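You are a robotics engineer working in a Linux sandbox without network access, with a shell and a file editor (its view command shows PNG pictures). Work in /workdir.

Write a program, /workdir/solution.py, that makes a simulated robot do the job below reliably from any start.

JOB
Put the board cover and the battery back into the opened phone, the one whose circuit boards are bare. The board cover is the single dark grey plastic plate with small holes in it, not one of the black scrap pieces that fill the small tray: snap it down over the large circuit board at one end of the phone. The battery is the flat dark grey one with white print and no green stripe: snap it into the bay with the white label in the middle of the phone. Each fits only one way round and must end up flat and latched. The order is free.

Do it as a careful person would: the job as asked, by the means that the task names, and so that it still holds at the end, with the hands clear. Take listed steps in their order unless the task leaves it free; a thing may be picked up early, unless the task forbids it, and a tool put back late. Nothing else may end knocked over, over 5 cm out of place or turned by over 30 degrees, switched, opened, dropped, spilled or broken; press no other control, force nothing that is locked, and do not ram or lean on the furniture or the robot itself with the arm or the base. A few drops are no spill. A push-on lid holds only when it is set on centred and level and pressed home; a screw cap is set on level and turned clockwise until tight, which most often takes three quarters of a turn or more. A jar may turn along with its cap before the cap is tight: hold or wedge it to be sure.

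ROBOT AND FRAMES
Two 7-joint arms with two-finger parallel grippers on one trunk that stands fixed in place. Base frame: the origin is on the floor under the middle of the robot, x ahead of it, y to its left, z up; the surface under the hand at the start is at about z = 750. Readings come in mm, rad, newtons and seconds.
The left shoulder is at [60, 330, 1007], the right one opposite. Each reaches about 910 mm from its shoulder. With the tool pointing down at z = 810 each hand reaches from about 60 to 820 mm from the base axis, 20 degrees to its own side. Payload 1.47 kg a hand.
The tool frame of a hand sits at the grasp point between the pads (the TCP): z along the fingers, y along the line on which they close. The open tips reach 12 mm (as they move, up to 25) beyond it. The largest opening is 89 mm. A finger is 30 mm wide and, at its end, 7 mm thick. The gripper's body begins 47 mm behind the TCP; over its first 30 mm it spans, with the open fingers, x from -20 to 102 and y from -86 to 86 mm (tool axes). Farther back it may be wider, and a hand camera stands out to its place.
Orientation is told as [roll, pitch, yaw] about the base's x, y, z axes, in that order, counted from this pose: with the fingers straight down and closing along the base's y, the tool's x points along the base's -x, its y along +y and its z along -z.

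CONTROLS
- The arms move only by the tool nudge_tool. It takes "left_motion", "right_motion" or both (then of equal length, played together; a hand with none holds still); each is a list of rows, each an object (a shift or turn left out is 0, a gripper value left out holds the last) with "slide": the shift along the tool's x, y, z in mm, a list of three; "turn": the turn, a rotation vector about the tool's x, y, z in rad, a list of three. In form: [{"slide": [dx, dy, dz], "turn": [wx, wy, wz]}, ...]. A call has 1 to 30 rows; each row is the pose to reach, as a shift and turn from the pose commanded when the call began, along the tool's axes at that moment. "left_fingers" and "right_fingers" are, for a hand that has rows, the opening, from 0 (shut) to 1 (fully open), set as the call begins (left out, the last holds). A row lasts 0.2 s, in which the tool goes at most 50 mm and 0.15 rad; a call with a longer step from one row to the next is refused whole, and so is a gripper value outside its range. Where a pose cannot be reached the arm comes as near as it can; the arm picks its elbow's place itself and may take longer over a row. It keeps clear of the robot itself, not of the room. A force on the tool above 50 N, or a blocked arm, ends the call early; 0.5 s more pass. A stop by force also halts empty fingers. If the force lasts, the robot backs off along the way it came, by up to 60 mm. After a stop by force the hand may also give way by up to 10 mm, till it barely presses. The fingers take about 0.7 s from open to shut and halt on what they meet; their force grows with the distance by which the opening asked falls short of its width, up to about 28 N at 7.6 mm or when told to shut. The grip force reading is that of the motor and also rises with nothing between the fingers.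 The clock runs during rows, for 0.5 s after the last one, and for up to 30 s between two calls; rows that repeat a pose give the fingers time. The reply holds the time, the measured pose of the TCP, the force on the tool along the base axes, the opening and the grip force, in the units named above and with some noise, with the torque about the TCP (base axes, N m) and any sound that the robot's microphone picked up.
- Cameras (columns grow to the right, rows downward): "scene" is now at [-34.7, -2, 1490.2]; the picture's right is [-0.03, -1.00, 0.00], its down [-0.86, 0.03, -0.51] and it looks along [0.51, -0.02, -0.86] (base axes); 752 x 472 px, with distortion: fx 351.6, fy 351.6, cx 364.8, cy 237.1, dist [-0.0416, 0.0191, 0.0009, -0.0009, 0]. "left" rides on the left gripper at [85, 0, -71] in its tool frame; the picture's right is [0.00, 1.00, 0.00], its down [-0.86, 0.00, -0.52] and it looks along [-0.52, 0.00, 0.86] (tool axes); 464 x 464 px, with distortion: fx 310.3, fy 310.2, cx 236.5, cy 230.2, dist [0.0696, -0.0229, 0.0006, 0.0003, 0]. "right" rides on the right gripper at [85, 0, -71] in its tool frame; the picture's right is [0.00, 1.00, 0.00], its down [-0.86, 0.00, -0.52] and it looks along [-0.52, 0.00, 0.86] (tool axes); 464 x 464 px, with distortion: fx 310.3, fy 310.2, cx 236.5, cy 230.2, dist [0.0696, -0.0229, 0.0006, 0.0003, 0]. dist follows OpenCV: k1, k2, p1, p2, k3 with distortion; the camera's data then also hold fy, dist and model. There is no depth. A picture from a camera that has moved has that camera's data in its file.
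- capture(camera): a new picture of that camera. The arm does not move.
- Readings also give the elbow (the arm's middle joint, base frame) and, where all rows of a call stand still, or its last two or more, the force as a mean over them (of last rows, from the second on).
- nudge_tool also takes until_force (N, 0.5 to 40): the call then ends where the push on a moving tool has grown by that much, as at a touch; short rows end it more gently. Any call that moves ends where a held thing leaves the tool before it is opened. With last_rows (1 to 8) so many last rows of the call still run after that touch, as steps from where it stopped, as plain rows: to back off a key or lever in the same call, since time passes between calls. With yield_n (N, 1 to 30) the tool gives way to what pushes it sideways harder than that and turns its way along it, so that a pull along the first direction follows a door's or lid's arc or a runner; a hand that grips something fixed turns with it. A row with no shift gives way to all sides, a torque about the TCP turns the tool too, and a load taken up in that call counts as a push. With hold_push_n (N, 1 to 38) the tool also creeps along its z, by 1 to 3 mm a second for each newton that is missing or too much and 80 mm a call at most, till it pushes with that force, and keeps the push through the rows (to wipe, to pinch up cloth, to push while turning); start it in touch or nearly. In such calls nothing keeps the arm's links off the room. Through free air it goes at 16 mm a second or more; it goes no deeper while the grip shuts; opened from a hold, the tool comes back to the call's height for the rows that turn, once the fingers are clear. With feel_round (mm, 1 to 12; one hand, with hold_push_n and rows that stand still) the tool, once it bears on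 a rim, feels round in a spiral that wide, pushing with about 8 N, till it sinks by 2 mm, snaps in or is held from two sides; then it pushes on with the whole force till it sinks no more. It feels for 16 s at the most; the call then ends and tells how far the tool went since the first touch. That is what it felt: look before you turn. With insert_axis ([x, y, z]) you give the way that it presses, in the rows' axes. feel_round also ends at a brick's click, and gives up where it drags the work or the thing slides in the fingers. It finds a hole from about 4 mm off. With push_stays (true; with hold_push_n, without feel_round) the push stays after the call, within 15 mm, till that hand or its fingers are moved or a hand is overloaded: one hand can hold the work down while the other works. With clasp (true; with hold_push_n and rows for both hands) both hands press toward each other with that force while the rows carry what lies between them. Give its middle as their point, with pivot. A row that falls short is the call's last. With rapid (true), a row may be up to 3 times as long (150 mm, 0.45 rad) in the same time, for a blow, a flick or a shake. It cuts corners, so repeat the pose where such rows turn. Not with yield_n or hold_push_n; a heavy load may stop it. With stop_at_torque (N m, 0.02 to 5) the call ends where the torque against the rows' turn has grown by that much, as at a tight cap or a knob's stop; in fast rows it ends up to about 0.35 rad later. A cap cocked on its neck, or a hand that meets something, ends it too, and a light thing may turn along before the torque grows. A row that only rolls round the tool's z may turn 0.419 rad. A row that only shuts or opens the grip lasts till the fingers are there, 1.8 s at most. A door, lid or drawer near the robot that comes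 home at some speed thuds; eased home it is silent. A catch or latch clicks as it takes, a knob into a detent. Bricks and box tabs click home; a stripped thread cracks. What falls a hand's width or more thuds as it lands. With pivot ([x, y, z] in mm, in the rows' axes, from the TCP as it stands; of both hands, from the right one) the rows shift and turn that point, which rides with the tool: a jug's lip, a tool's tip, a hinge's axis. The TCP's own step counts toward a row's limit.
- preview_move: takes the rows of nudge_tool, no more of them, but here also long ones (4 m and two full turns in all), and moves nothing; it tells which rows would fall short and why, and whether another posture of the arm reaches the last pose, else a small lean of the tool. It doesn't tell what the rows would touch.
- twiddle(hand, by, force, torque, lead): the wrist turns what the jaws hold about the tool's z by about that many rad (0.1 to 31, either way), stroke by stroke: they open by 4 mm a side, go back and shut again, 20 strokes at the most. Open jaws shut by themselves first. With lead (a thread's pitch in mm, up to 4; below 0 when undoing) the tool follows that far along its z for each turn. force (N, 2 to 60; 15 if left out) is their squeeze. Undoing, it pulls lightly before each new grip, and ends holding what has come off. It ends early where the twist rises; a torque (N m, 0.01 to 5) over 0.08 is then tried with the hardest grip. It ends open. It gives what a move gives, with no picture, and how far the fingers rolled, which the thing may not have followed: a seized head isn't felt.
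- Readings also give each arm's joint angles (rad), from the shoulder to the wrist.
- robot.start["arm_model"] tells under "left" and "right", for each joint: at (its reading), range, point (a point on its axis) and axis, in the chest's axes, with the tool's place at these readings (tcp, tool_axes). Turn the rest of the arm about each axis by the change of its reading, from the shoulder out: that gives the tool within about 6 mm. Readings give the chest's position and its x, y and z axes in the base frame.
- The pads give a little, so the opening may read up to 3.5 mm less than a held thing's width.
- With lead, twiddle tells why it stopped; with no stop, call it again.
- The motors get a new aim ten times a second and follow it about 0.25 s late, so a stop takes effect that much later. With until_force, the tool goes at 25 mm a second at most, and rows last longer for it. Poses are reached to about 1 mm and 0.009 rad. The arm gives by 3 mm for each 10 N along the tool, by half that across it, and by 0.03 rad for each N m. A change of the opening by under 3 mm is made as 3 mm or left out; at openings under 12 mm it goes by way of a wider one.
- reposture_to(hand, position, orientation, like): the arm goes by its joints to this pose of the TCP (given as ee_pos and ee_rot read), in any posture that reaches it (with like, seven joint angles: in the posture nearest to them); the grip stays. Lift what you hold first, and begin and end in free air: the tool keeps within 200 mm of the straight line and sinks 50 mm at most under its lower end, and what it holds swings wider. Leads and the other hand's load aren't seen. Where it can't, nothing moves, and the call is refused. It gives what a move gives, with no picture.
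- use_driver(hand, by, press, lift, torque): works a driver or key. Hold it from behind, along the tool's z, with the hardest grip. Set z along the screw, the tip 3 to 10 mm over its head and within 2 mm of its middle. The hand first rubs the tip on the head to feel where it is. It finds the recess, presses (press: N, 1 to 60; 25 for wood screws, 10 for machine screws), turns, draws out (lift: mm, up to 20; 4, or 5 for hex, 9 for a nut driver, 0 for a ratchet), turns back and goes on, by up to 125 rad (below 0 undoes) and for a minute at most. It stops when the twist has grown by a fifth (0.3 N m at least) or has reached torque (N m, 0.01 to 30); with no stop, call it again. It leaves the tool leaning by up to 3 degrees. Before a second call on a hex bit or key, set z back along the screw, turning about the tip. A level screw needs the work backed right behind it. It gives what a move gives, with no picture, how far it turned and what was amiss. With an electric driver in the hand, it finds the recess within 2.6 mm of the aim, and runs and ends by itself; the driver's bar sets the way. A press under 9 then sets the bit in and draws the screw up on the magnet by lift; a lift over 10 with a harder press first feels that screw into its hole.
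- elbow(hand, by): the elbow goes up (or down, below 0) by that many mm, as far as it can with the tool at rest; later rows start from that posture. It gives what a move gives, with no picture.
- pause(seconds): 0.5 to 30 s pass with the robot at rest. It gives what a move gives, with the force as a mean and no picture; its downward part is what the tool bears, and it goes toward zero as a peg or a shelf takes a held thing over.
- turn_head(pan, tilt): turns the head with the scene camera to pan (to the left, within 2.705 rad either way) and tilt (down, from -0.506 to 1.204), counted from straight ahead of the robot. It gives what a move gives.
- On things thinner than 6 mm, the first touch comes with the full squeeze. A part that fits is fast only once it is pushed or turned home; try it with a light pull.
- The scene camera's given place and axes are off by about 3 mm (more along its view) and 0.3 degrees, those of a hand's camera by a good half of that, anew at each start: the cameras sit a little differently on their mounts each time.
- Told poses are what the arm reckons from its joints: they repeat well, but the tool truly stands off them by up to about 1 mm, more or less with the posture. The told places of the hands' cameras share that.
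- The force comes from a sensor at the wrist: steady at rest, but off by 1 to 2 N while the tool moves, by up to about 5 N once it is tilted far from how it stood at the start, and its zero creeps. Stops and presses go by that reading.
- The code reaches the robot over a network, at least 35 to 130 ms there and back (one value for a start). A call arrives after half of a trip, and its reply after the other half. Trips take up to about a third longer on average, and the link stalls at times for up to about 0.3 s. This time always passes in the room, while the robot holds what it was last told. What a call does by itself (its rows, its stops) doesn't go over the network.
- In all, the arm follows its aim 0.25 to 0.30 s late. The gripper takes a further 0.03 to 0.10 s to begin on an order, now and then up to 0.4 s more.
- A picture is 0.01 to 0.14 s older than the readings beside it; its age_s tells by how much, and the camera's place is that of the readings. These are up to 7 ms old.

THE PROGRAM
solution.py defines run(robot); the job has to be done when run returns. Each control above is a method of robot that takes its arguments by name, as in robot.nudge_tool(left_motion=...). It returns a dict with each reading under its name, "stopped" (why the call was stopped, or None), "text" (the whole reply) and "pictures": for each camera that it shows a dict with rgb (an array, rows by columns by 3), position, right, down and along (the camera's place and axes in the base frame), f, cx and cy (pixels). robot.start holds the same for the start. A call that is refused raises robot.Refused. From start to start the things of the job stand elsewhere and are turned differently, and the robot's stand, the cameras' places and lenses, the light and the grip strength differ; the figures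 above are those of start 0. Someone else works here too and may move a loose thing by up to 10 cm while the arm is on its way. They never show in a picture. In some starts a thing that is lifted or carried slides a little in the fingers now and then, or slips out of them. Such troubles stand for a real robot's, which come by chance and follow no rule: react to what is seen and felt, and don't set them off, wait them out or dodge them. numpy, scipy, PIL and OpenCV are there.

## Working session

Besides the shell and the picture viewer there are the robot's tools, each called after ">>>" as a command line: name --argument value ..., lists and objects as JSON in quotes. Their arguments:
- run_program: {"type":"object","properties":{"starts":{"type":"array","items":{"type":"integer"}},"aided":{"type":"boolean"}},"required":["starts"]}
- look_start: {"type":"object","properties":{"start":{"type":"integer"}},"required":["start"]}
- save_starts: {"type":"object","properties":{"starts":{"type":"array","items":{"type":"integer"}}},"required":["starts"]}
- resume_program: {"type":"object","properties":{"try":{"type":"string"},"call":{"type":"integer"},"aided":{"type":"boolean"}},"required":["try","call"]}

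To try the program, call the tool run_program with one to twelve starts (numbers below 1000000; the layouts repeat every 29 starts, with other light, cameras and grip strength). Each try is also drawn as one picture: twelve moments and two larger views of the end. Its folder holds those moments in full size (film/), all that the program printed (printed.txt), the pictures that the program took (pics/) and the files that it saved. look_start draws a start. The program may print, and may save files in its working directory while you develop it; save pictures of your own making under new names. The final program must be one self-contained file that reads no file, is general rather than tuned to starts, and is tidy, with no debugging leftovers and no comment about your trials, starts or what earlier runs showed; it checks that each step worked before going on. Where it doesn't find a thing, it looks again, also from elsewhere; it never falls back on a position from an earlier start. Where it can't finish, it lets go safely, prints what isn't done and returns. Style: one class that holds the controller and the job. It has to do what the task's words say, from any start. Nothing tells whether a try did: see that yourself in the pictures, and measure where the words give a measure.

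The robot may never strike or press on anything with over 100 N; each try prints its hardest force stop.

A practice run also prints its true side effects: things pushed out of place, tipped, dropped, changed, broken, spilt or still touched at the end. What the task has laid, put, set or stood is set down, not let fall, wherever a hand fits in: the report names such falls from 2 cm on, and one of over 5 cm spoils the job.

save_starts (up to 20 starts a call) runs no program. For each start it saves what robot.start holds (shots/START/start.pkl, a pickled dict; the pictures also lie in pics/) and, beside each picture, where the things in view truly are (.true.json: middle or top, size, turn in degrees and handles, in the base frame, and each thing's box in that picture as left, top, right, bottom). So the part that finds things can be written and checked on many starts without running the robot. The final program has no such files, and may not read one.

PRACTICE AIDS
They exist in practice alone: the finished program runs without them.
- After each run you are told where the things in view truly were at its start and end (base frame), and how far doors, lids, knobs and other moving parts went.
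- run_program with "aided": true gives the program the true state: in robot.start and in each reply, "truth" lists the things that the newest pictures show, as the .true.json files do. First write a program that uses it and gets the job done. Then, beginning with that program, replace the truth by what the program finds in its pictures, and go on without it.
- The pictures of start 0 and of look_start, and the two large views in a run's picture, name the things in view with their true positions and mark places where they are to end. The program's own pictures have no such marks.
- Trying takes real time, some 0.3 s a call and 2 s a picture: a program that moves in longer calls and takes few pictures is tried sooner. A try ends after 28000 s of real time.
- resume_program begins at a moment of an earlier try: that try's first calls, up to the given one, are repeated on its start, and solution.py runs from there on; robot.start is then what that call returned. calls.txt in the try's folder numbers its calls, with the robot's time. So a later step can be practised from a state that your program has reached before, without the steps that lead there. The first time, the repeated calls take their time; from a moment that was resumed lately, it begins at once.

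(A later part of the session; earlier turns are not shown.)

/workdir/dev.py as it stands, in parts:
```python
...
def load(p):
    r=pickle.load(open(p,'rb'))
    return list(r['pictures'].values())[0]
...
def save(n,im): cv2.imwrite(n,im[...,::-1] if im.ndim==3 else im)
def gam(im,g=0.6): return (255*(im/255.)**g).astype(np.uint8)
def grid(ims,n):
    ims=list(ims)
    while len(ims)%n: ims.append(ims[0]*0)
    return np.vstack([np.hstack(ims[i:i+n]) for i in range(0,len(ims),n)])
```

View /workdir/v/a.png

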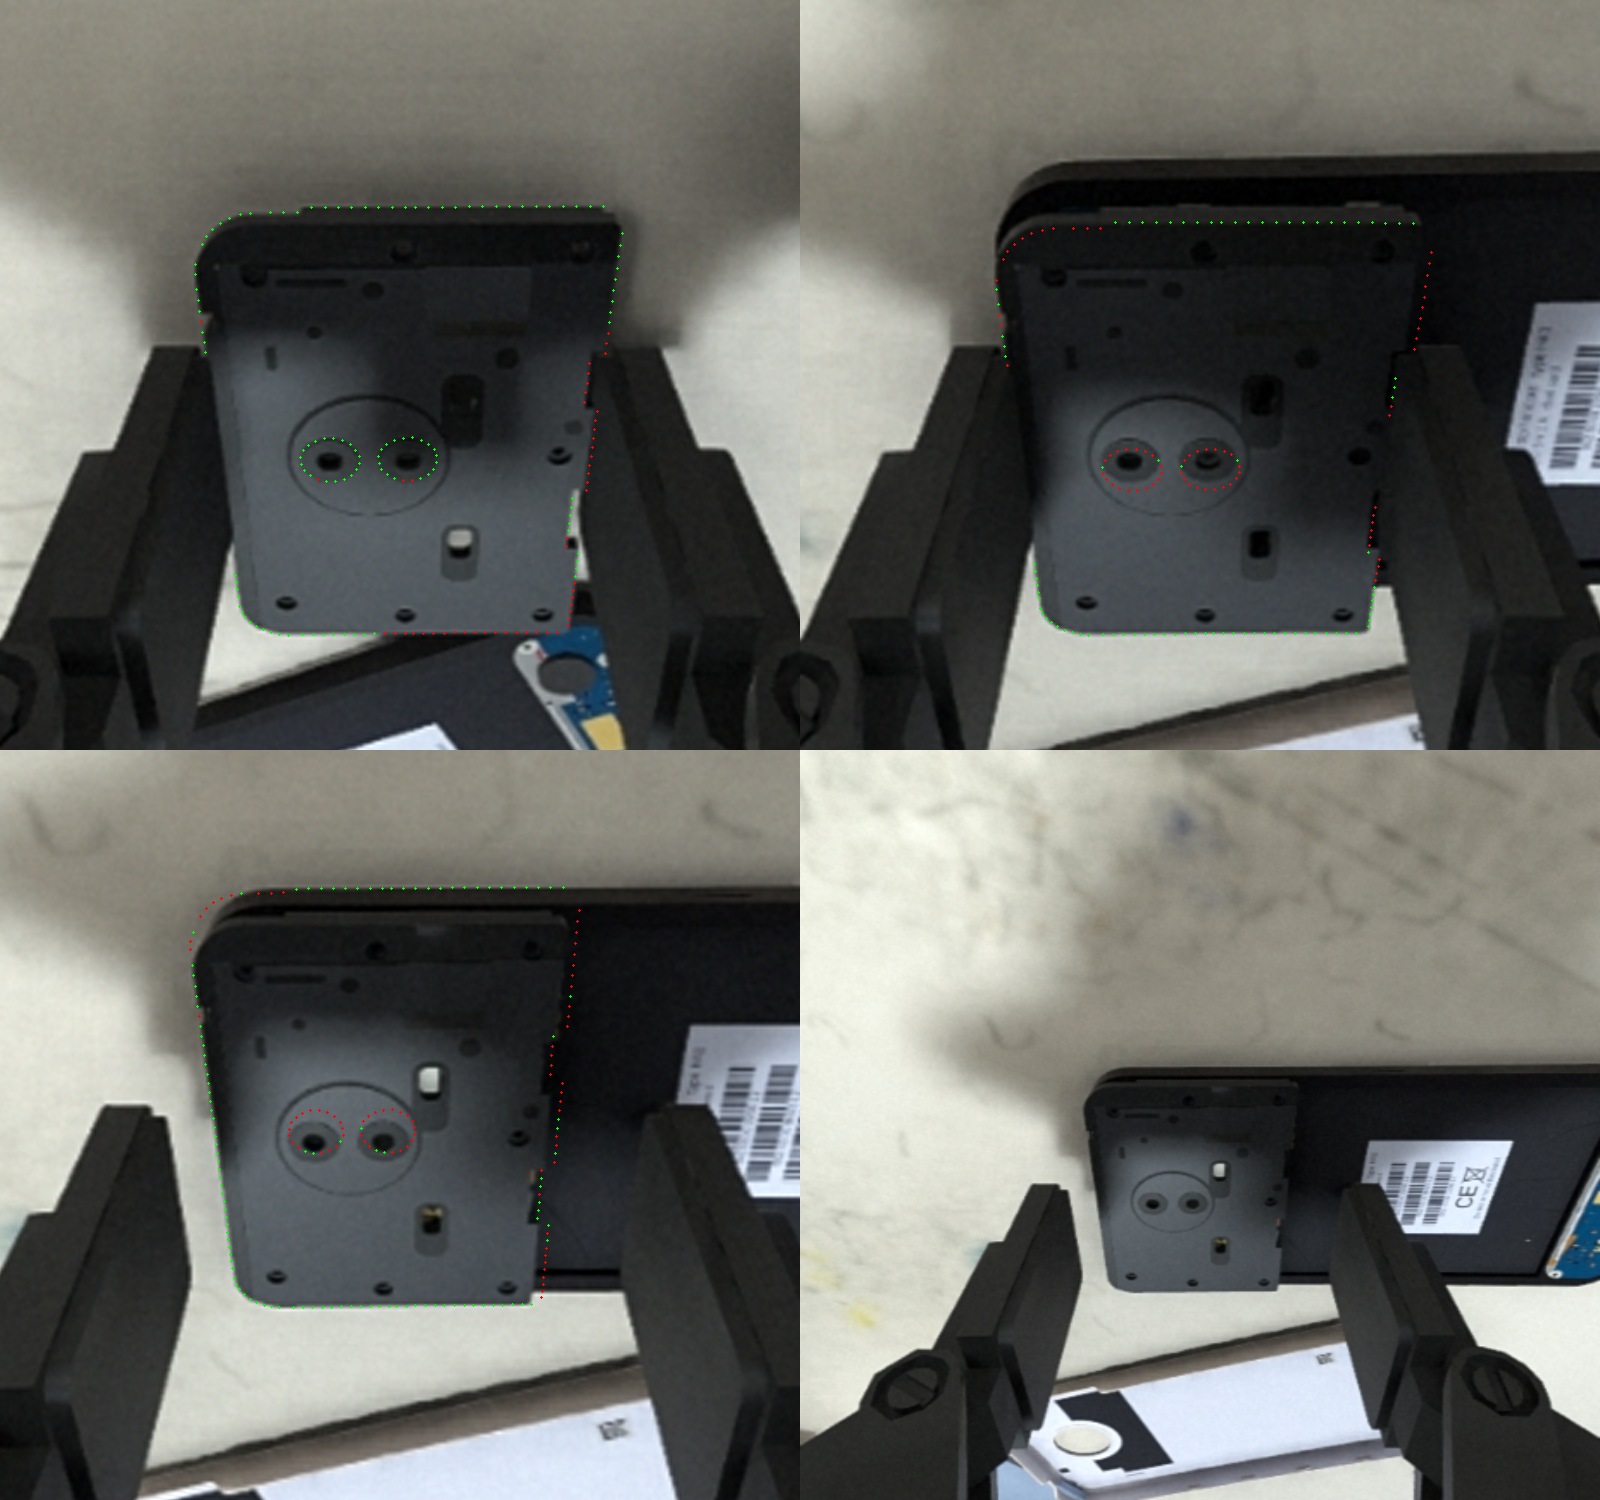

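```bash
cd /workdir && ls && cat vis.py
```

```text
ba.py
ctl0.py
dev.py
lib0.py
pics
runs
shots
solution.py
start0
v
vis.py
import cv2
import numpy as np
from scipy.ndimage import gaussian_filter1d, map_coordinates
from scipy.spatial.transform import Rotation

TABLE = 750.0


def frame(xyz=(0, 0, 0), turn=(0, 0, 0)):
    """4 x 4 pose from a place and a rotation vector."""
    pose = np.eye(4)
    pose[:3, :3] = Rotation.from_rotvec(turn).as_matrix()
    pose[:3, 3] = xyz
    return pose


def apply(pose, points):
    return points @ pose[:3, :3].T + pose[:3, 3]


def rim(x0, x1, y0, y1, z, radius=0.0, foot=None, bright=False):
    """Edge points of a rounded rectangle, as rows x, y, z, normal x, normal y, foot z.

    The normal points to the brighter side. Seen from outside, the edge of a body lies at its foot.
    """
    rows = []
    corners = [(x1 - radius, y1 - radius), (x0 + radius, y1 - radius),
               (x0 + radius, y0 + radius), (x1 - radius, y0 + radius)]
    for side, corner in enumerate(np.array(corners)):
        count = round(radius * 1.3)
        for angle in (side + (np.arange(count) + 0.5) / max(count, 1)) * np.pi / 2:
            normal = np.array([np.cos(angle), np.sin(angle)])
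            rows.append([*(corner + radius * normal), z, *normal])
        normal = np.array([(0, 1), (-1, 0), (0, -1), (1, 0)][side])
        span = corners[(side + 1) % 4] - corner
        count = int(np.linalg.norm(span) / 1.5)
        rows += [[*(corner + radius * normal + span * k / count), z, *normal] for k in range(1, count)]
    rows = np.array(rows) * ([1, 1, 1, -1, -1] if bright else 1)
    return np.c_[rows, np.full(len(rows), z if foot is None else foot)]


def disc(x, y, radius, z, bright=False):
    return rim(x - radius, x + radius, y - radius, y + radius, z, radius, bright=bright)


def cover_outline():
    """Round corners at -x, two notches at +x; only the ribs reach down to the foot."""
    rows = np.vstack([rim(-23.8, 99, -35, 35, 3.5, 7.15, foot=1.15), rim(-99, 23.8, -35, 35, 3.5, foot=1.15)])
    first = np.arange(len(rows)) < len(rim(-23.8, 99, -35, 35, 3.5, 7.15))
    rows = rows[first == (rows[:, 0] < 0)]
    x, y = rows[:, 0], rows[:, 1]
    rows[(abs(y) > 34.9) & (x > -12), 5] = 0.0
    rows[(x < -23.7) & (abs(y) < 19), 5] = 0.5
    rows[(x > 23.7) & ((abs(y - 12) < 4.3) | (abs(y + 11.6) < 5.2)), 0] = 22.1
    return rows


PHONE = dict(name="phone", size=(142, 72, 5.05),
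             outline=rim(-71, 71, -36, 36, 5.05, 10, foot=0),
             marks=np.vstack([rim(-3.2, 31.0, -16.2, 16.0, 3.2, bright=True),
                              rim(55.5, 61.25, -3.25, 7.9, 5.05, bright=True),
                              disc(66, 22, 1.7, 5.05, True), disc(-27, 0, 2.1, 5.05, True),
                              disc(-63.75, 28, 1.85, 5.05, True), disc(-63.75, -28, 1.85, 5.05, True)]))
COVER = dict(name="board cover", size=(47.6, 70, 3.5), outline=cover_outline(),
             marks=np.vstack([disc(-9.75, 0, 3.75, 3.85), disc(0.2, 0, 3.75, 3.85)]))
BATTERY = dict(name="battery", size=(73, 64, 4.6),
               outline=rim(-36.5, 36.5, -32, 32, 4.6, foot=0),
               marks=np.vstack([rim(-34.65, -31.15, 17.1, 29.1, 4.6, bright=True),
                                rim(17.15, 26.6, 15.05, 24.55, 4.6, 2.0, bright=True)]))


def project(picture, points):
    axes = np.array([picture["right"], picture["down"], picture["along"]])
    x, y, depth = np.moveaxis((points - picture["position"]) @ axes.T, -1, 0)
    depth = np.maximum(depth, 0.5 * np.hypot(x, y) + 1e-6)
    x, y = x / depth, y / depth
    k1, k2, p1, p2, k3 = picture["dist"]
    r2 = x * x + y * y
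    gain = 1 + r2 * (k1 + r2 * (k2 + r2 * k3))
    u = x * gain + 2 * p1 * x * y + p2 * (r2 + 2 * x * x)
    v = y * gain + p1 * (r2 + 2 * y * y) + 2 * p2 * x * y
    return np.stack([picture["f"] * u + picture["cx"], picture["fy"] * v + picture["cy"]], -1)


def light(picture):
    return ((picture["rgb"] / 255.0) ** 2.2 @ [0.3, 0.59, 0.11]).astype(np.float32)


def in_sight(picture, points, boxes):
    pixels = project(picture, points)
    height, width = picture["rgb"].shape[:2]
    seen = ((pixels > 3) & (pixels < [width - 4, height - 4])).all(-1)
    for pose, low, high in boxes:
        back = np.linalg.inv(pose)
        eye = apply(back, np.array(picture["position"]))
        ray = apply(back, points) - eye + 1e-9
        a, b = (low - eye) / ray, (high - eye) / ray
        enter, leave = np.minimum(a, b).max(-1), np.maximum(a, b).min(-1)
        seen &= (enter > leave) | (enter > 1) | (leave < 0)
    return seen


def candidates(picture, thing, centre, reach, boxes=(), cell=2.0, count=4):
    """Places and headings where the slopes of the picture, seen from above, match the thing's edges."""
    edges = np.vstack([thing["outline"], thing["marks"]])
    half = int(np.hypot(*thing["size"][:2]) / 2 / cell) + 2
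    nx, ny = (int(r / cell) + half for r in reach)
    grid = np.stack(np.meshgrid(centre[0] + cell * np.arange(-nx, nx + 1), centre[1] + cell * np.arange(-ny, ny + 1),
                                TABLE + 3.0, indexing="ij"), -1)[:, :, 0]
    pixels = project(picture, grid).astype(np.float32)
    top = np.log(cv2.remap(cv2.GaussianBlur(light(picture), (0, 0), 0.6), pixels, None, cv2.INTER_LINEAR) + 0.01)
    slope = np.stack(np.gradient(cv2.GaussianBlur(top, (0, 0), 0.8)), -1)
    slope /= np.linalg.norm(slope, axis=-1, keepdims=True) + 0.08
    slope *= cv2.erode(in_sight(picture, grid, boxes).astype(np.uint8), np.ones((3, 3)))[..., None]
    found = []
    for yaw in np.radians(np.arange(0, 360, 4)):
        spin = frame(turn=(0, 0, yaw))[:2, :2]
        stencil = np.zeros((2 * half + 1, 2 * half + 1, 2), np.float32)
        np.add.at(stencil, tuple(np.round(edges[:, :2] @ spin.T / cell).astype(int).T + half), edges[:, 3:5] @ spin.T)
        score = cv2.matchTemplate(slope, stencil, cv2.TM_CCORR) / len(edges)
        _, best, _, (column, row) = cv2.minMaxLoc(score)
        found.append((best, yaw, grid[row + half, column + half, :2]))
    kept = []
    for best, yaw, place in sorted(found, key=lambda item: -item[0]):
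        if all(np.linalg.norm(place - other) > 15 or np.cos(yaw - turn) < 0.9 for _, turn, other in kept):
            kept.append((best, yaw, place))
    return [(best, frame((*place, TABLE), (0, 0, yaw))) for best, yaw, place in kept[:count]]


def edge_offsets(image, pixels, normals, span):
    """How far along each normal the strongest rise in brightness lies, and whether there is one."""
    steps = np.arange(-span - 2, span + 2.01, 0.25)
    places = pixels[:, None] + steps[:, None] * normals[:, None]
    along = normals[:, None, ::-1] * [1, -1]
    profile = np.mean([map_coordinates(image, np.moveaxis(places + k * along, -1, 0)[::-1], order=1, mode="nearest")
                       for k in (-1, 0, 1)], axis=0)
    rise = gaussian_filter1d(profile, 2.4, order=1) * 4
    before, here, after = rise[:, 7:-9], rise[:, 8:-8], rise[:, 9:-7]
    contrast = np.where((here >= before) & (here > after), here / (profile[:, 8:-8] + 0.004), 0)
    best = np.arange(len(pixels)), contrast.argmax(1)
    bend = np.minimum(before[best] - 2 * here[best] + after[best], -1e-12)
    return steps[8:-8][best[1]] + 0.125 * (before[best] - after[best]) / bend, contrast[best] > 0.04


def fit(picture, thing, guess, slack, boxes=(), spans=(8, 5, 3, 1.5, 1.5)):
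    """Pose that lays the thing's edges on those of the picture; slack is how far it may be from the guess."""
    edges = np.vstack([thing["outline"], thing["marks"]])
    is_mark = np.arange(len(edges)) >= len(thing["outline"])
    image, change = light(picture), np.zeros(6)
    stiffness = np.diag(1 / np.square(slack))

    def moved(by):
        return guess @ frame(by[:3], by[3:])

    for span in spans:
        eye = apply(np.linalg.inv(moved(change)), np.array(picture["position"]))
        facing = ((eye[:2] - edges[:, :2]) * edges[:, 3:5]).sum(1) > 0
        points = np.c_[edges[:, :2], np.where(facing, edges[:, 5], edges[:, 2])]

        def pixels_of(by, shift=0.0):
            return project(picture, apply(moved(by), points + shift))

        pixels = pixels_of(change)
        tangents = pixels_of(change, 0.1 * edges[:, [4, 3, 2]] * [-1, 1, 0]) - pixels
        normals = tangents[:, ::-1] * [-1, 1] / np.linalg.norm(tangents, axis=1, keepdims=True)
        seen = in_sight(picture, apply(moved(change), points), boxes)
        offsets, sharp = edge_offsets(image, pixels, normals, span)
        slopes = np.stack([((pixels_of(change + 1e-4 * axis) - pixels) * normals).sum(1) / 1e-4
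                           for axis in np.eye(6)], 1)
        step = np.zeros(6)
        for scale in np.geomspace(span / 1.5, span / 6, 8):
            weights = (seen & sharp) / (1 + ((offsets - slopes @ step) / scale) ** 2) ** 2 / (2 * scale) ** 2
            step = np.linalg.solve(slopes.T @ (slopes * weights[:, None]) + stiffness,
                                   slopes.T @ (weights * offsets) - stiffness @ change)
        change = change + step
    good = seen & sharp & (abs(offsets - slopes @ step) < 0.6)
    return dict(pose=moved(change), seen=seen.mean(), outline=good[~is_mark].sum() / max(seen[~is_mark].sum(), 1),
                marks=good[is_mark].sum() / max(seen[is_mark].sum(), 1), dbg=(pixels, seen, good, offsets - slopes @ step))
```

```bash
cd /workdir && cat ctl0.py /tmp/body.py && cat dev.py
```

```text
import pickle
DOWN = np.diag([-1.0, 1.0, -1.0, 1.0])
GRID = np.array([1.03] * 3 + [0.0087] * 3)
LYING = (30, 30, 2.5, .004, .004, .3)
HELD = (10, 10, 3, .05, .05, .1)
COVER.update(seat=(-46.8, 0, 5.05), grip=-np.pi / 2, width=47.6, tips=-0.4)
BATTERY.update(seat=(13.9, 0, 3.2), grip=0.0, width=64.0, tips=0.7)
inv = np.linalg.inv
def tip(w): return -26.6 + np.sqrt(52 ** 2 - ((w - 19.5) / 2) ** 2)
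def yaw_of(p): return np.arctan2(p[1, 1], p[0, 1]) - np.pi / 2
def show(p):
    return f"{np.round(p[:3,3],2)} {np.round(Rotation.from_matrix(p[:3,:3]).as_euler('xyz',degrees=True),2)}"
np.set_printoptions(suppress=True)
class C:
    def __init__(s, robot, hand='left'):
        s.robot = robot; s.state = robot.start; s.hand = hand; s.n = 0
    def get(s, k): return s.state[f'{s.hand}_{k}']
    def tool(s):
        return frame(s.get('ee_pos'), Rotation.from_euler('xyz', s.get('ee_rot')).as_rotvec()) @ DOWN
    def shift(s, slide=(0, 0, 0), turn=(0, 0, 0), step=40., opening=None, hold=0, tag='', **kw):
        R = s.tool()[:3, :3]
        d, w = R.T @ slide, R.T @ turn
        n = int(max(1, np.ceil(np.linalg.norm(d) / step), np.ceil(np.linalg.norm(w) / 0.14)))
        rows = [dict(slide=list(d * k / n), turn=list(w * k / n)) for k in range(1, n + 1)]
        a = {s.hand + '_motion': rows + rows[-1:] * hold}
        if opening is not None: a[s.hand + '_fingers'] = opening / 89
        s.state = s.robot.nudge_tool(**a, **kw)
        extra = {k: v for k, v in s.state.items() if not k.startswith(('left', 'right', 'chest', 'head', 'text', 'truth', 'pictures', 'clock', 'stopped'))}
        print(tag, s.get('ee_pos'), s.get('ee_rot'), 'F', s.get('force'), 'T', s.get('wrist_torque'), 'w', s.get('grip_width'), s.get('grasp_force'), (s.state['stopped'] or '')[:90], extra or '')
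    def gap(s, goal):
        t = s.tool()
        return np.r_[goal[:3, 3] - t[:3, 3], Rotation.from_matrix(goal[:3, :3] @ t[:3, :3].T).as_rotvec()]
    def move(s, goal, **kw):
        g = s.gap(goal); s.shift(g[:3], g[3:], **kw)
    def settle(s, goal):
        for _ in range(3):
            g = np.round(s.gap(goal) / GRID * 0.92) * GRID
            if not g.any(): break
            s.shift(g[:3], g[3:], step=10, tag='settle')
    def snap(s, name):
        r = s.robot.capture(camera=s.hand)
        r['readings'] = {k: v for k, v in s.state.items() if k not in ('pictures', 'truth')}
        pickle.dump(r, open(f'{name}.pkl', 'wb'))
        s.truth = {t['name']: t for t in r.get('truth', [])}
        return r['pictures'][s.hand]
    def fingers(s):
        w = s.get('grip_width'); t = tip(w); T = s.tool(); out = []
        for lo, hi in [((-16, w / 2 - .5, -30), (16, w / 2 + 8, t + .7)), ((-17, w / 2, -30), (17, w / 2 + 14, t - 7)), ((-20, w / 2 - 3, -60), (20, 90, t - 36))]:
            for f in (0, np.pi): out.append((T @ frame(turn=(0, 0, f)), np.array(lo), np.array(hi)))
        return out
    def box(s, th, pose):
        x, y, z = th['size']
        return (pose, np.array([-x / 2 - 1, -y / 2 - 1, 0.5]), np.array([x / 2 + 1, y / 2 + 1, z]))
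    def fit(s, pic, th, guess, slack, boxes=(), **kw):
        r = fit(pic, th, guess, slack, s.fingers() + list(boxes), **kw)
        print('   fit', th['name'], show(r['pose']), np.round([r['seen'], r['outline'], r['marks']], 2))
        return r['pose']
    def true(s, name):
        t = s.truth[name]
        return frame((*t['centre'][:2], TABLE), (0, 0, np.radians(t['yaw'])))
    def pick(s, th, name, flip=0):
        g = s.true(name)
        yaw = yaw_of(g) + th['grip'] + flip * np.pi
        w = th['width'] + 12
        s.move(frame((*g[:2, 3], 795), (0, 0, yaw)) @ DOWN, opening=w, hold=1)
        pic = s.snap(th['name'][-5:] + '_pre')
        g = s.fit(pic, th, s.true(name), LYING)
        yaw = yaw_of(g) + th['grip'] + flip * np.pi
        goal = frame((*g[:2, 3], TABLE + tip(w) + 5), (0, 0, yaw)) @ DOWN
        s.move(goal); s.settle(goal)
        s.shift((0, 0, -9), step=1, until_force=2.5, tag='touch')
        table = s.get('ee_pos')[2] - tip(s.get('grip_width'))
        print('table', table)
        goal[2, 3] = table + tip(th['width']) + th['tips']
        s.settle(goal)
        s.shift(opening=0, hold=4, tag='grip')
        print('tips', s.get('ee_pos')[2] - table - tip(th['width']))
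        assert abs(s.get('grip_width')-th['width'])<2
        s.held = inv(s.tool()) @ g
        s.shift((0, 0, 13), step=7, tag='lift')
        pic = s.snap(th['name'][-5:] + '_lift')
        s.held = inv(s.tool()) @ s.fit(pic, th, s.tool() @ s.held, HELD)
        print('held', show(DOWN @ s.held))
    def hover(s, th, phone, others=()):
        goal = phone @ frame(th['seat']) @ frame((0, 0, 8)) @ inv(s.held)
        s.move(goal, step=25, tag='carry'); s.settle(goal)
        pic = s.snap(th['name'][-5:] + '_hover')
        part = s.tool() @ s.held
        s.fit(pic, th, part, HELD, spans=(2, 1.5, 1.5))
        if 'opened phone' in s.truth: phone = s.true('opened phone')
        return s.fit(pic, PHONE, phone, LYING, [s.box(th, part)] + [s.box(o, phone @ frame(o['seat'])) for o in others])
def run(robot):
    c=C(robot,'right'); c.truth={t['name']:t for t in robot.start['truth']}
    c.move(frame((350,-400,1000))@DOWN)
    c.hand='left'
    phone=c.true('opened phone')
    c.pick(COVER,'black board cover')
    phone=c.hover(COVER,phone)
    seat=phone@frame(COVER['seat'])
    goal=seat@frame((0,0,2.5))@inv(c.held)
    c.settle(goal)
    print('rel',show(inv(seat)@c.tool()@c.held))
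    c.snap('above')
    c.shift((0,0,-6),step=0.5,until_force=2.5,tag='touch')
    print('rel',show(inv(seat)@c.tool()@c.held))
    c.snap('touch')
    for f in (6,10,15,20,28):
        c.shift((0,0,-14),step=1,until_force=f,tag=f'press {f}')
        print('rel',show(inv(seat)@c.tool()@c.held))
    c.snap('pressed')
    c.shift(opening=58,hold=3)
    c.shift((0,0,30))
    pic=c.snap('after')
    ph=c.fit(pic,PHONE,phone,LYING,[c.box(COVER,seat)]); cv=c.fit(pic,COVER,seat,HELD,spans=(2,1.5,1.5))
    print('seat',show(inv(ph)@cv))
import cv2, numpy as np, pickle, glob, os, json
def load(p):
    r=pickle.load(open(p,'rb'))
    return list(r['pictures'].values())[0]
def project(pic,P):
    P=np.asarray(P,float)
    d=P-np.array(pic['position'])
    x=d@np.array(pic['right']); y=d@np.array(pic['down']); z=d@np.array(pic['along'])
    x=x/z;y=y/z
    k1,k2,p1,p2,k3=pic['dist']
    r2=x*x+y*y; g=1+k1*r2+k2*r2*r2+k3*r2**3
    u=x*g+2*p1*x*y+p2*(r2+2*x*x); v=y*g+p1*(r2+2*y*y)+2*p2*x*y
    return np.stack([pic['f']*u+pic['cx'],pic['fy']*v+pic['cy']],-1)
def ortho(pic,c,yaw,z,sx,sy,res,interp=cv2.INTER_CUBIC):
    xs=np.arange(-sx/2,sx/2+1e-6,res); ys=-np.arange(-sy/2,sy/2+1e-6,res)
    X,Y=np.meshgrid(xs,ys); co,si=np.cos(yaw),np.sin(yaw)
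    P=np.stack([c[0]+co*X-si*Y,c[1]+si*X+co*Y,np.full_like(X,z)],-1)
    uv=project(pic,P).astype(np.float32)
    return cv2.remap(pic['rgb'],uv[...,0],uv[...,1],interp)
def save(n,im): cv2.imwrite(n,im[...,::-1] if im.ndim==3 else im)
def gam(im,g=0.6): return (255*(im/255.)**g).astype(np.uint8)
def grid(ims,n):
    ims=list(ims)
    while len(ims)%n: ims.append(ims[0]*0)
    return np.vstack([np.hstack(ims[i:i+n]) for i in range(0,len(ims),n)])
```

```bash
cd /workdir && ls runs runs/010_start0 runs/010_start0/film && cat runs/010_start0/calls.txt | cut -c1-160 && cat runs/010_start0/printed.txt | cut -c1-220
```

```text
runs:
003_start0
004_start7
005_start0
006_start0
007_start0
008_start0
009_start0
010_start0

runs/010_start0:
above.pkl
after.pkl
calls.txt
cover_hover.pkl
cover_lift.pkl
cover_pre.pkl
film
film.png
pics
pressed.pkl
printed.txt
solution.py
touch.pkl

runs/010_start0/film:
00_0s.png
01_6s.png
02_6s.png
03_11s.png
04_17s.png
05_17s.png
06_23s.png
07_23s.png
08_31s.png
09_37s.png
10_37s.png
11_41s.png
1 2.2 s nudge_tool
2 4.6 s nudge_tool
3 4.7 s capture
4 5.6 s nudge_tool
5 6.4 s nudge_tool
6 8.5 s nudge_tool
7 9.3 s nudge_tool
8 10.2 s nudge_tool
9 11.0 s nudge_tool
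10 12.8 s nudge_tool
11 13.9 s nudge_tool
12 14.0 s capture
13 16.6 s nudge_tool
14 18.3 s nudge_tool
15 19.1 s nudge_tool
16 19.2 s capture
17 20.1 s nudge_tool
18 20.9 s nudge_tool
19 21.0 s capture
20 22.9 s nudge_tool
21 23.0 s capture
22 24.9 s nudge_tool
23 27.2 s nudge_tool
24 30.6 s nudge_tool
25 34.0 s nudge_tool
26 37.4 s nudge_tool
27 37.5 s capture
28 39.6 s nudge_tool
29 40.6 s nudge_tool
30 40.7 s capture
 [350.1, -400.5, 999.9] [0.0, -0.002, 0.0] F [0.3, 0.2, -0.1] T [-0.02, 0.04, 0.01] w 88.7 0.0  
 [489.5, 100.8, 794.0] [0.0, 0.0, -0.002] F [-0.2, 0.2, 0.2] T [-0.03, -0.04, 0.0] w 60.0 0.1  
   fit board cover [489.22  98.21 753.82] [ 0.2   0.11 89.79] [1.   0.96 0.05]
 [490.4, 97.3, 777.2] [0.0, -0.002, -0.002] F [-0.1, 0.3, 0.1] T [-0.06, -0.03, 0.0] w 60.0 0.0  
settle [489.3, 98.4, 776.4] [-0.002, -0.002, -0.002] F [-0.6, 0.0, 0.1] T [-0.01, -0.08, 0.0] w 60.0 0.0  
touch [488.9, 98.8, 771.5] [-0.002, -0.002, -0.002] F [-0.1, 0.4, 0.2] T [-0.07, -0.01, 0.0] w 60.0 0.1 stopped in row 7 (left hand): the force on the tool changed by as much as was asked; the c 
table 750.2049324042653
settle [488.8, 97.5, 773.6] [-0.002, -0.002, -0.002] F [-0.1, 0.1, 0.2] T [-0.01, -0.02, 0.0] w 60.0 0.1  
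settle [489.0, 98.8, 773.6] [-0.002, -0.002, -0.002] F [-0.3, 0.1, 0.1] T [-0.02, -0.05, -0.01] w 60.0 0.1  
settle [488.7, 97.5, 773.7] [-0.002, -0.002, -0.002] F [-0.3, 0.2, -0.3] T [-0.02, -0.04, -0.01] w 60.0 0.1  
grip [488.7, 97.5, 773.9] [-0.002, -0.002, -0.002] F [-0.1, 0.2, 0.0] T [-0.02, -0.01, -0.01] w 47.6 27.9  
tips 0.229136065401633
lift [488.7, 97.7, 786.1] [-0.002, -0.002, -0.002] F [-0.2, 0.1, -0.1] T [-0.01, -0.04, 0.0] w 47.6 28.1  
   fit board cover [489.07  96.87 766.33] [ 0.27  0.97 89.72] [0.87 0.63 0.92]
held [  0.33  -0.79 -19.77] [ 0.38  0.86 89.84]
carry [615.4, 42.3, 784.4] [0.014, -0.005, 0.458] F [-0.2, 0.0, -0.1] T [0.01, -0.02, -0.01] w 47.6 27.9  
settle [615.1, 40.6, 782.1] [0.014, -0.005, 0.458] F [0.1, 0.2, 0.2] T [-0.02, 0.01, 0.0] w 47.6 28.2  
settle [615.2, 41.7, 783.1] [0.014, -0.005, 0.458] F [-0.3, 0.1, -0.1] T [-0.01, -0.04, 0.0] w 47.6 27.9  
   fit board cover [615.68  41.92 763.52] [  0.33  -0.22 115.97] [0.82 0.49 1.  ]
   fit phone [594.88  82.83 753.42] [ -0.05   0.09 116.78] [0.32 1.   1.  ]
settle [615.0, 41.6, 780.9] [0.023, -0.009, 0.466] F [-0.3, -0.2, 0.2] T [0.03, -0.04, 0.0] w 47.6 28.3  
settle [615.0, 41.6, 780.9] [0.014, -0.005, 0.466] F [-0.4, 0.1, 0.1] T [-0.02, -0.05, 0.0] w 47.6 27.9  
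rel [0.4  0.18 2.57] [ 0.15 -0.04 -0.24]
touch [615.5, 41.5, 780.5] [0.014, -0.005, 0.466] F [-0.5, 0.2, 0.9] T [-0.02, -0.06, 0.0] w 47.6 28.3 stopped in row 6 (left hand): the force on the tool changed by as much as was asked; the c 
rel [ 0.08 -0.22  2.17] [ 0.15 -0.04 -0.24]
press 6 [615.7, 41.5, 780.4] [0.011, -0.007, 0.466] F [-0.4, 0.3, 1.0] T [-0.02, -0.03, -0.01] w 47.6 28.1 stopped in row 6 (left hand): the force on the tool changed by as much as was asked; the c 
rel [-0.06 -0.43  2.07] [ 0.03  0.13 -0.24]
press 10 [615.1, 41.2, 780.4] [0.007, -0.007, 0.466] F [0.3, 0.4, 1.1] T [-0.01, -0.02, 0.0] w 47.6 28.0 stopped in row 9 (left hand): the force on the tool changed by as much as was asked; the c 
rel [-0.14  0.24  2.08] [ 0.03  0.36 -0.25]
press 15 [616.0, 40.8, 779.0] [0.005, 0.0, 0.468] F [0.3, 0.3, 0.7] T [-0.04, -0.06, 0.02] w 47.6 27.7 stopped in row 14 (left hand): the force on the tool changed by as much as was asked; the  {'heard': 'snap'}
rel [-0.94 -0.25  0.67] [ 0.43  0.48 -0.13]
press 20 [615.8, 40.8, 779.0] [0.005, 0.0, 0.466] F [0.0, 0.0, 0.8] T [-0.08, -0.02, 0.0] w 47.6 27.9 stopped in row 14 (left hand): the force on the tool changed by as much as was asked; the  
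rel [-0.85 -0.07  0.67] [ 0.44  0.48 -0.24]
press 28 [617.0, 40.6, 779.0] [0.004, -0.001, 0.466] F [-6.8, 3.2, 21.3] T [0.02, 0.26, 0.01] w 47.6 27.9  
rel [-1.59 -1.07  0.67] [ 0.38  0.53 -0.24]
 [617.5, 40.5, 778.6] [0.005, -0.001, 0.466] F [-0.2, 0.0, 0.0] T [0.0, -0.03, 0.0] w 57.7 0.1  
 [615.0, 40.7, 794.6] [0.005, -0.001, 0.466] F [-0.2, -0.1, -0.1] T [0.01, -0.02, 0.0] w 57.7 0.0  
   fit phone [597.93  79.93 754.33] [  0.02   0.22 116.79] [0.42 0.88 0.98]
   fit board cover [616.94  41.51 757.18] [  1.05  -0.53 116.94] [1.   0.33 0.05]
seat [-42.87   0.35   2.69] [ 1.03 -0.75  0.15]
```

```bash
cd /workdir && python -c "
from dev import *
ims=[]
for n in ['cover_pre','cover_lift','cover_hover','above','pressed','after']:
    p=load(f'runs/010_start0/{n}.pkl'); ims.append(gam(p['rgb'],0.8))
save('v/a.png',grid(ims,3))
"; cat shots/0/pics/000_scene.true.json | head -60
```

```text
{"time_s": 0.0, "things": [{"name": "opened phone", "centre": [595.0, 83.0, 753.0], "size": [142.0, 72.0, 6.0], "yaw": 116.0, "tilt": 0, "foot_top_z": [750.0, 756.0], "box": [298, 159, 355, 196]}, {"name": "old phone battery", "centre": [490.0, -100.0, 753.0], "size": [73.0, 64.0, 5.0], "yaw": 90.0, "tilt": 0, "foot_top_z": [750.0, 755.0], "box": [382, 196, 412, 218]}, {"name": "black board cover", "centre": [490.0, 100.0, 752.0], "size": [48.0, 70.0, 4.0], "yaw": 90.0, "tilt": 0, "foot_top_z": [750.0, 754.0], "box": [309, 197, 328, 221]}, {"name": "metal spudger", "centre": [631.0, -180.0, 754.0], "size": [146.0, 11.0, 6.0], "yaw": -158.0, "tilt": 1, "foot_top_z": [749.0, 758.0], "box": [409, 147, 435, 184]}, {"name": "blue double brush", "centre": [638.0, -153.0, 759.0], "size": [152.0, 27.0, 8.0], "yaw": -63.0, "tilt": 6, "foot_top_z": [748.0, 770.0], "box": [388, 148, 436, 175]}, {"name":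 "curved tweezers", "centre": [621.0, -230.0, 758.0], "size": [128.0, 6.0, 15.0], "yaw": 138.0, "tilt": 11, "foot_top_z": [748.0, 768.0], "box": [430, 153, 452, 178]}, {"name": "curved tweezers leg", "centre": [630.0, -229.0, 756.0], "moves": "turns", "axis": [-0.1, -0.16, 0.98], "pivot": [661.0, -261.0, 754.0], "now": -0.0, "shut_open": [0.0, 6.0], "box": [425, 153, 452, 176]}, {"name": "speaker module", "centre": [750.0, 330.0, 752.0], "size": [19.0, 69.0, 3.0], "yaw": -90.0, "tilt": 0, "foot_top_z": [750.0, 753.0], "box": [239, 130, 249, 148]}, {"name": "precision screwdriver", "centre": [694.0, -93.0, 757.0], "size": [128.0, 14.0, 14.0], "yaw": -144.0, "tilt": 1, "foot_top_z": [749.0, 765.0], "box": [373, 133, 404, 161]}, {"name": "charger switch", "centre": [625.0, -399.0, 770.0], "handles": [[625.0, -399.0, 772.0]], "moves": "slides", "axis": [0.01, -1.0, 0.0], "now": 0.0, "shut_open": [0.0, 14.0], "box": [499, 158, 505, 163]}, {"name": "white back cover", "centre": [718.0, 96.0, 754.0], "size": [146.0, 76.0, 8.0], "yaw": 136.0, "tilt": 180, "foot_top_z": [750.0, 758.0], "box": [296, 125, 348, 164]}, {"name": "flat wooden brush", "centre": [761.0, -166.0, 754.0], "size": [140.0, 25.0, 6.0], "yaw": -7.0, "tilt": 1, "foot_top_z": [749.0, 758.0], "box": [408, 118, 415, 149]}, {"name": "bottle cap", "centre": [839.0, -75.0, 901.0], "size": [24.0, 24.0, 18.0], "yaw": -90.0, "tilt": 0, "foot_top_z": [892.0, 910.0], "box": [377, 66, 387, 77]}, {"name": "black desk bin", "centre": [783.0, 502.0, 810.0], "size": [134.0, 125.0, 120.0], "yaw": -90.0, "tilt": 0, "foot_top_z": [749.0, 870.0], "box": [179, 125, 212, 149]}, {"name": "screwdriver swivel", "centre": [750.0, -52.0, 758.0], "moves": "turns", "axis": [-0.81, -0.59, -0.02], "pivot": [753.0, -51.0, 758.0], "now": 0.0, "shut_open":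 [0.0, 360.0]}]}
```

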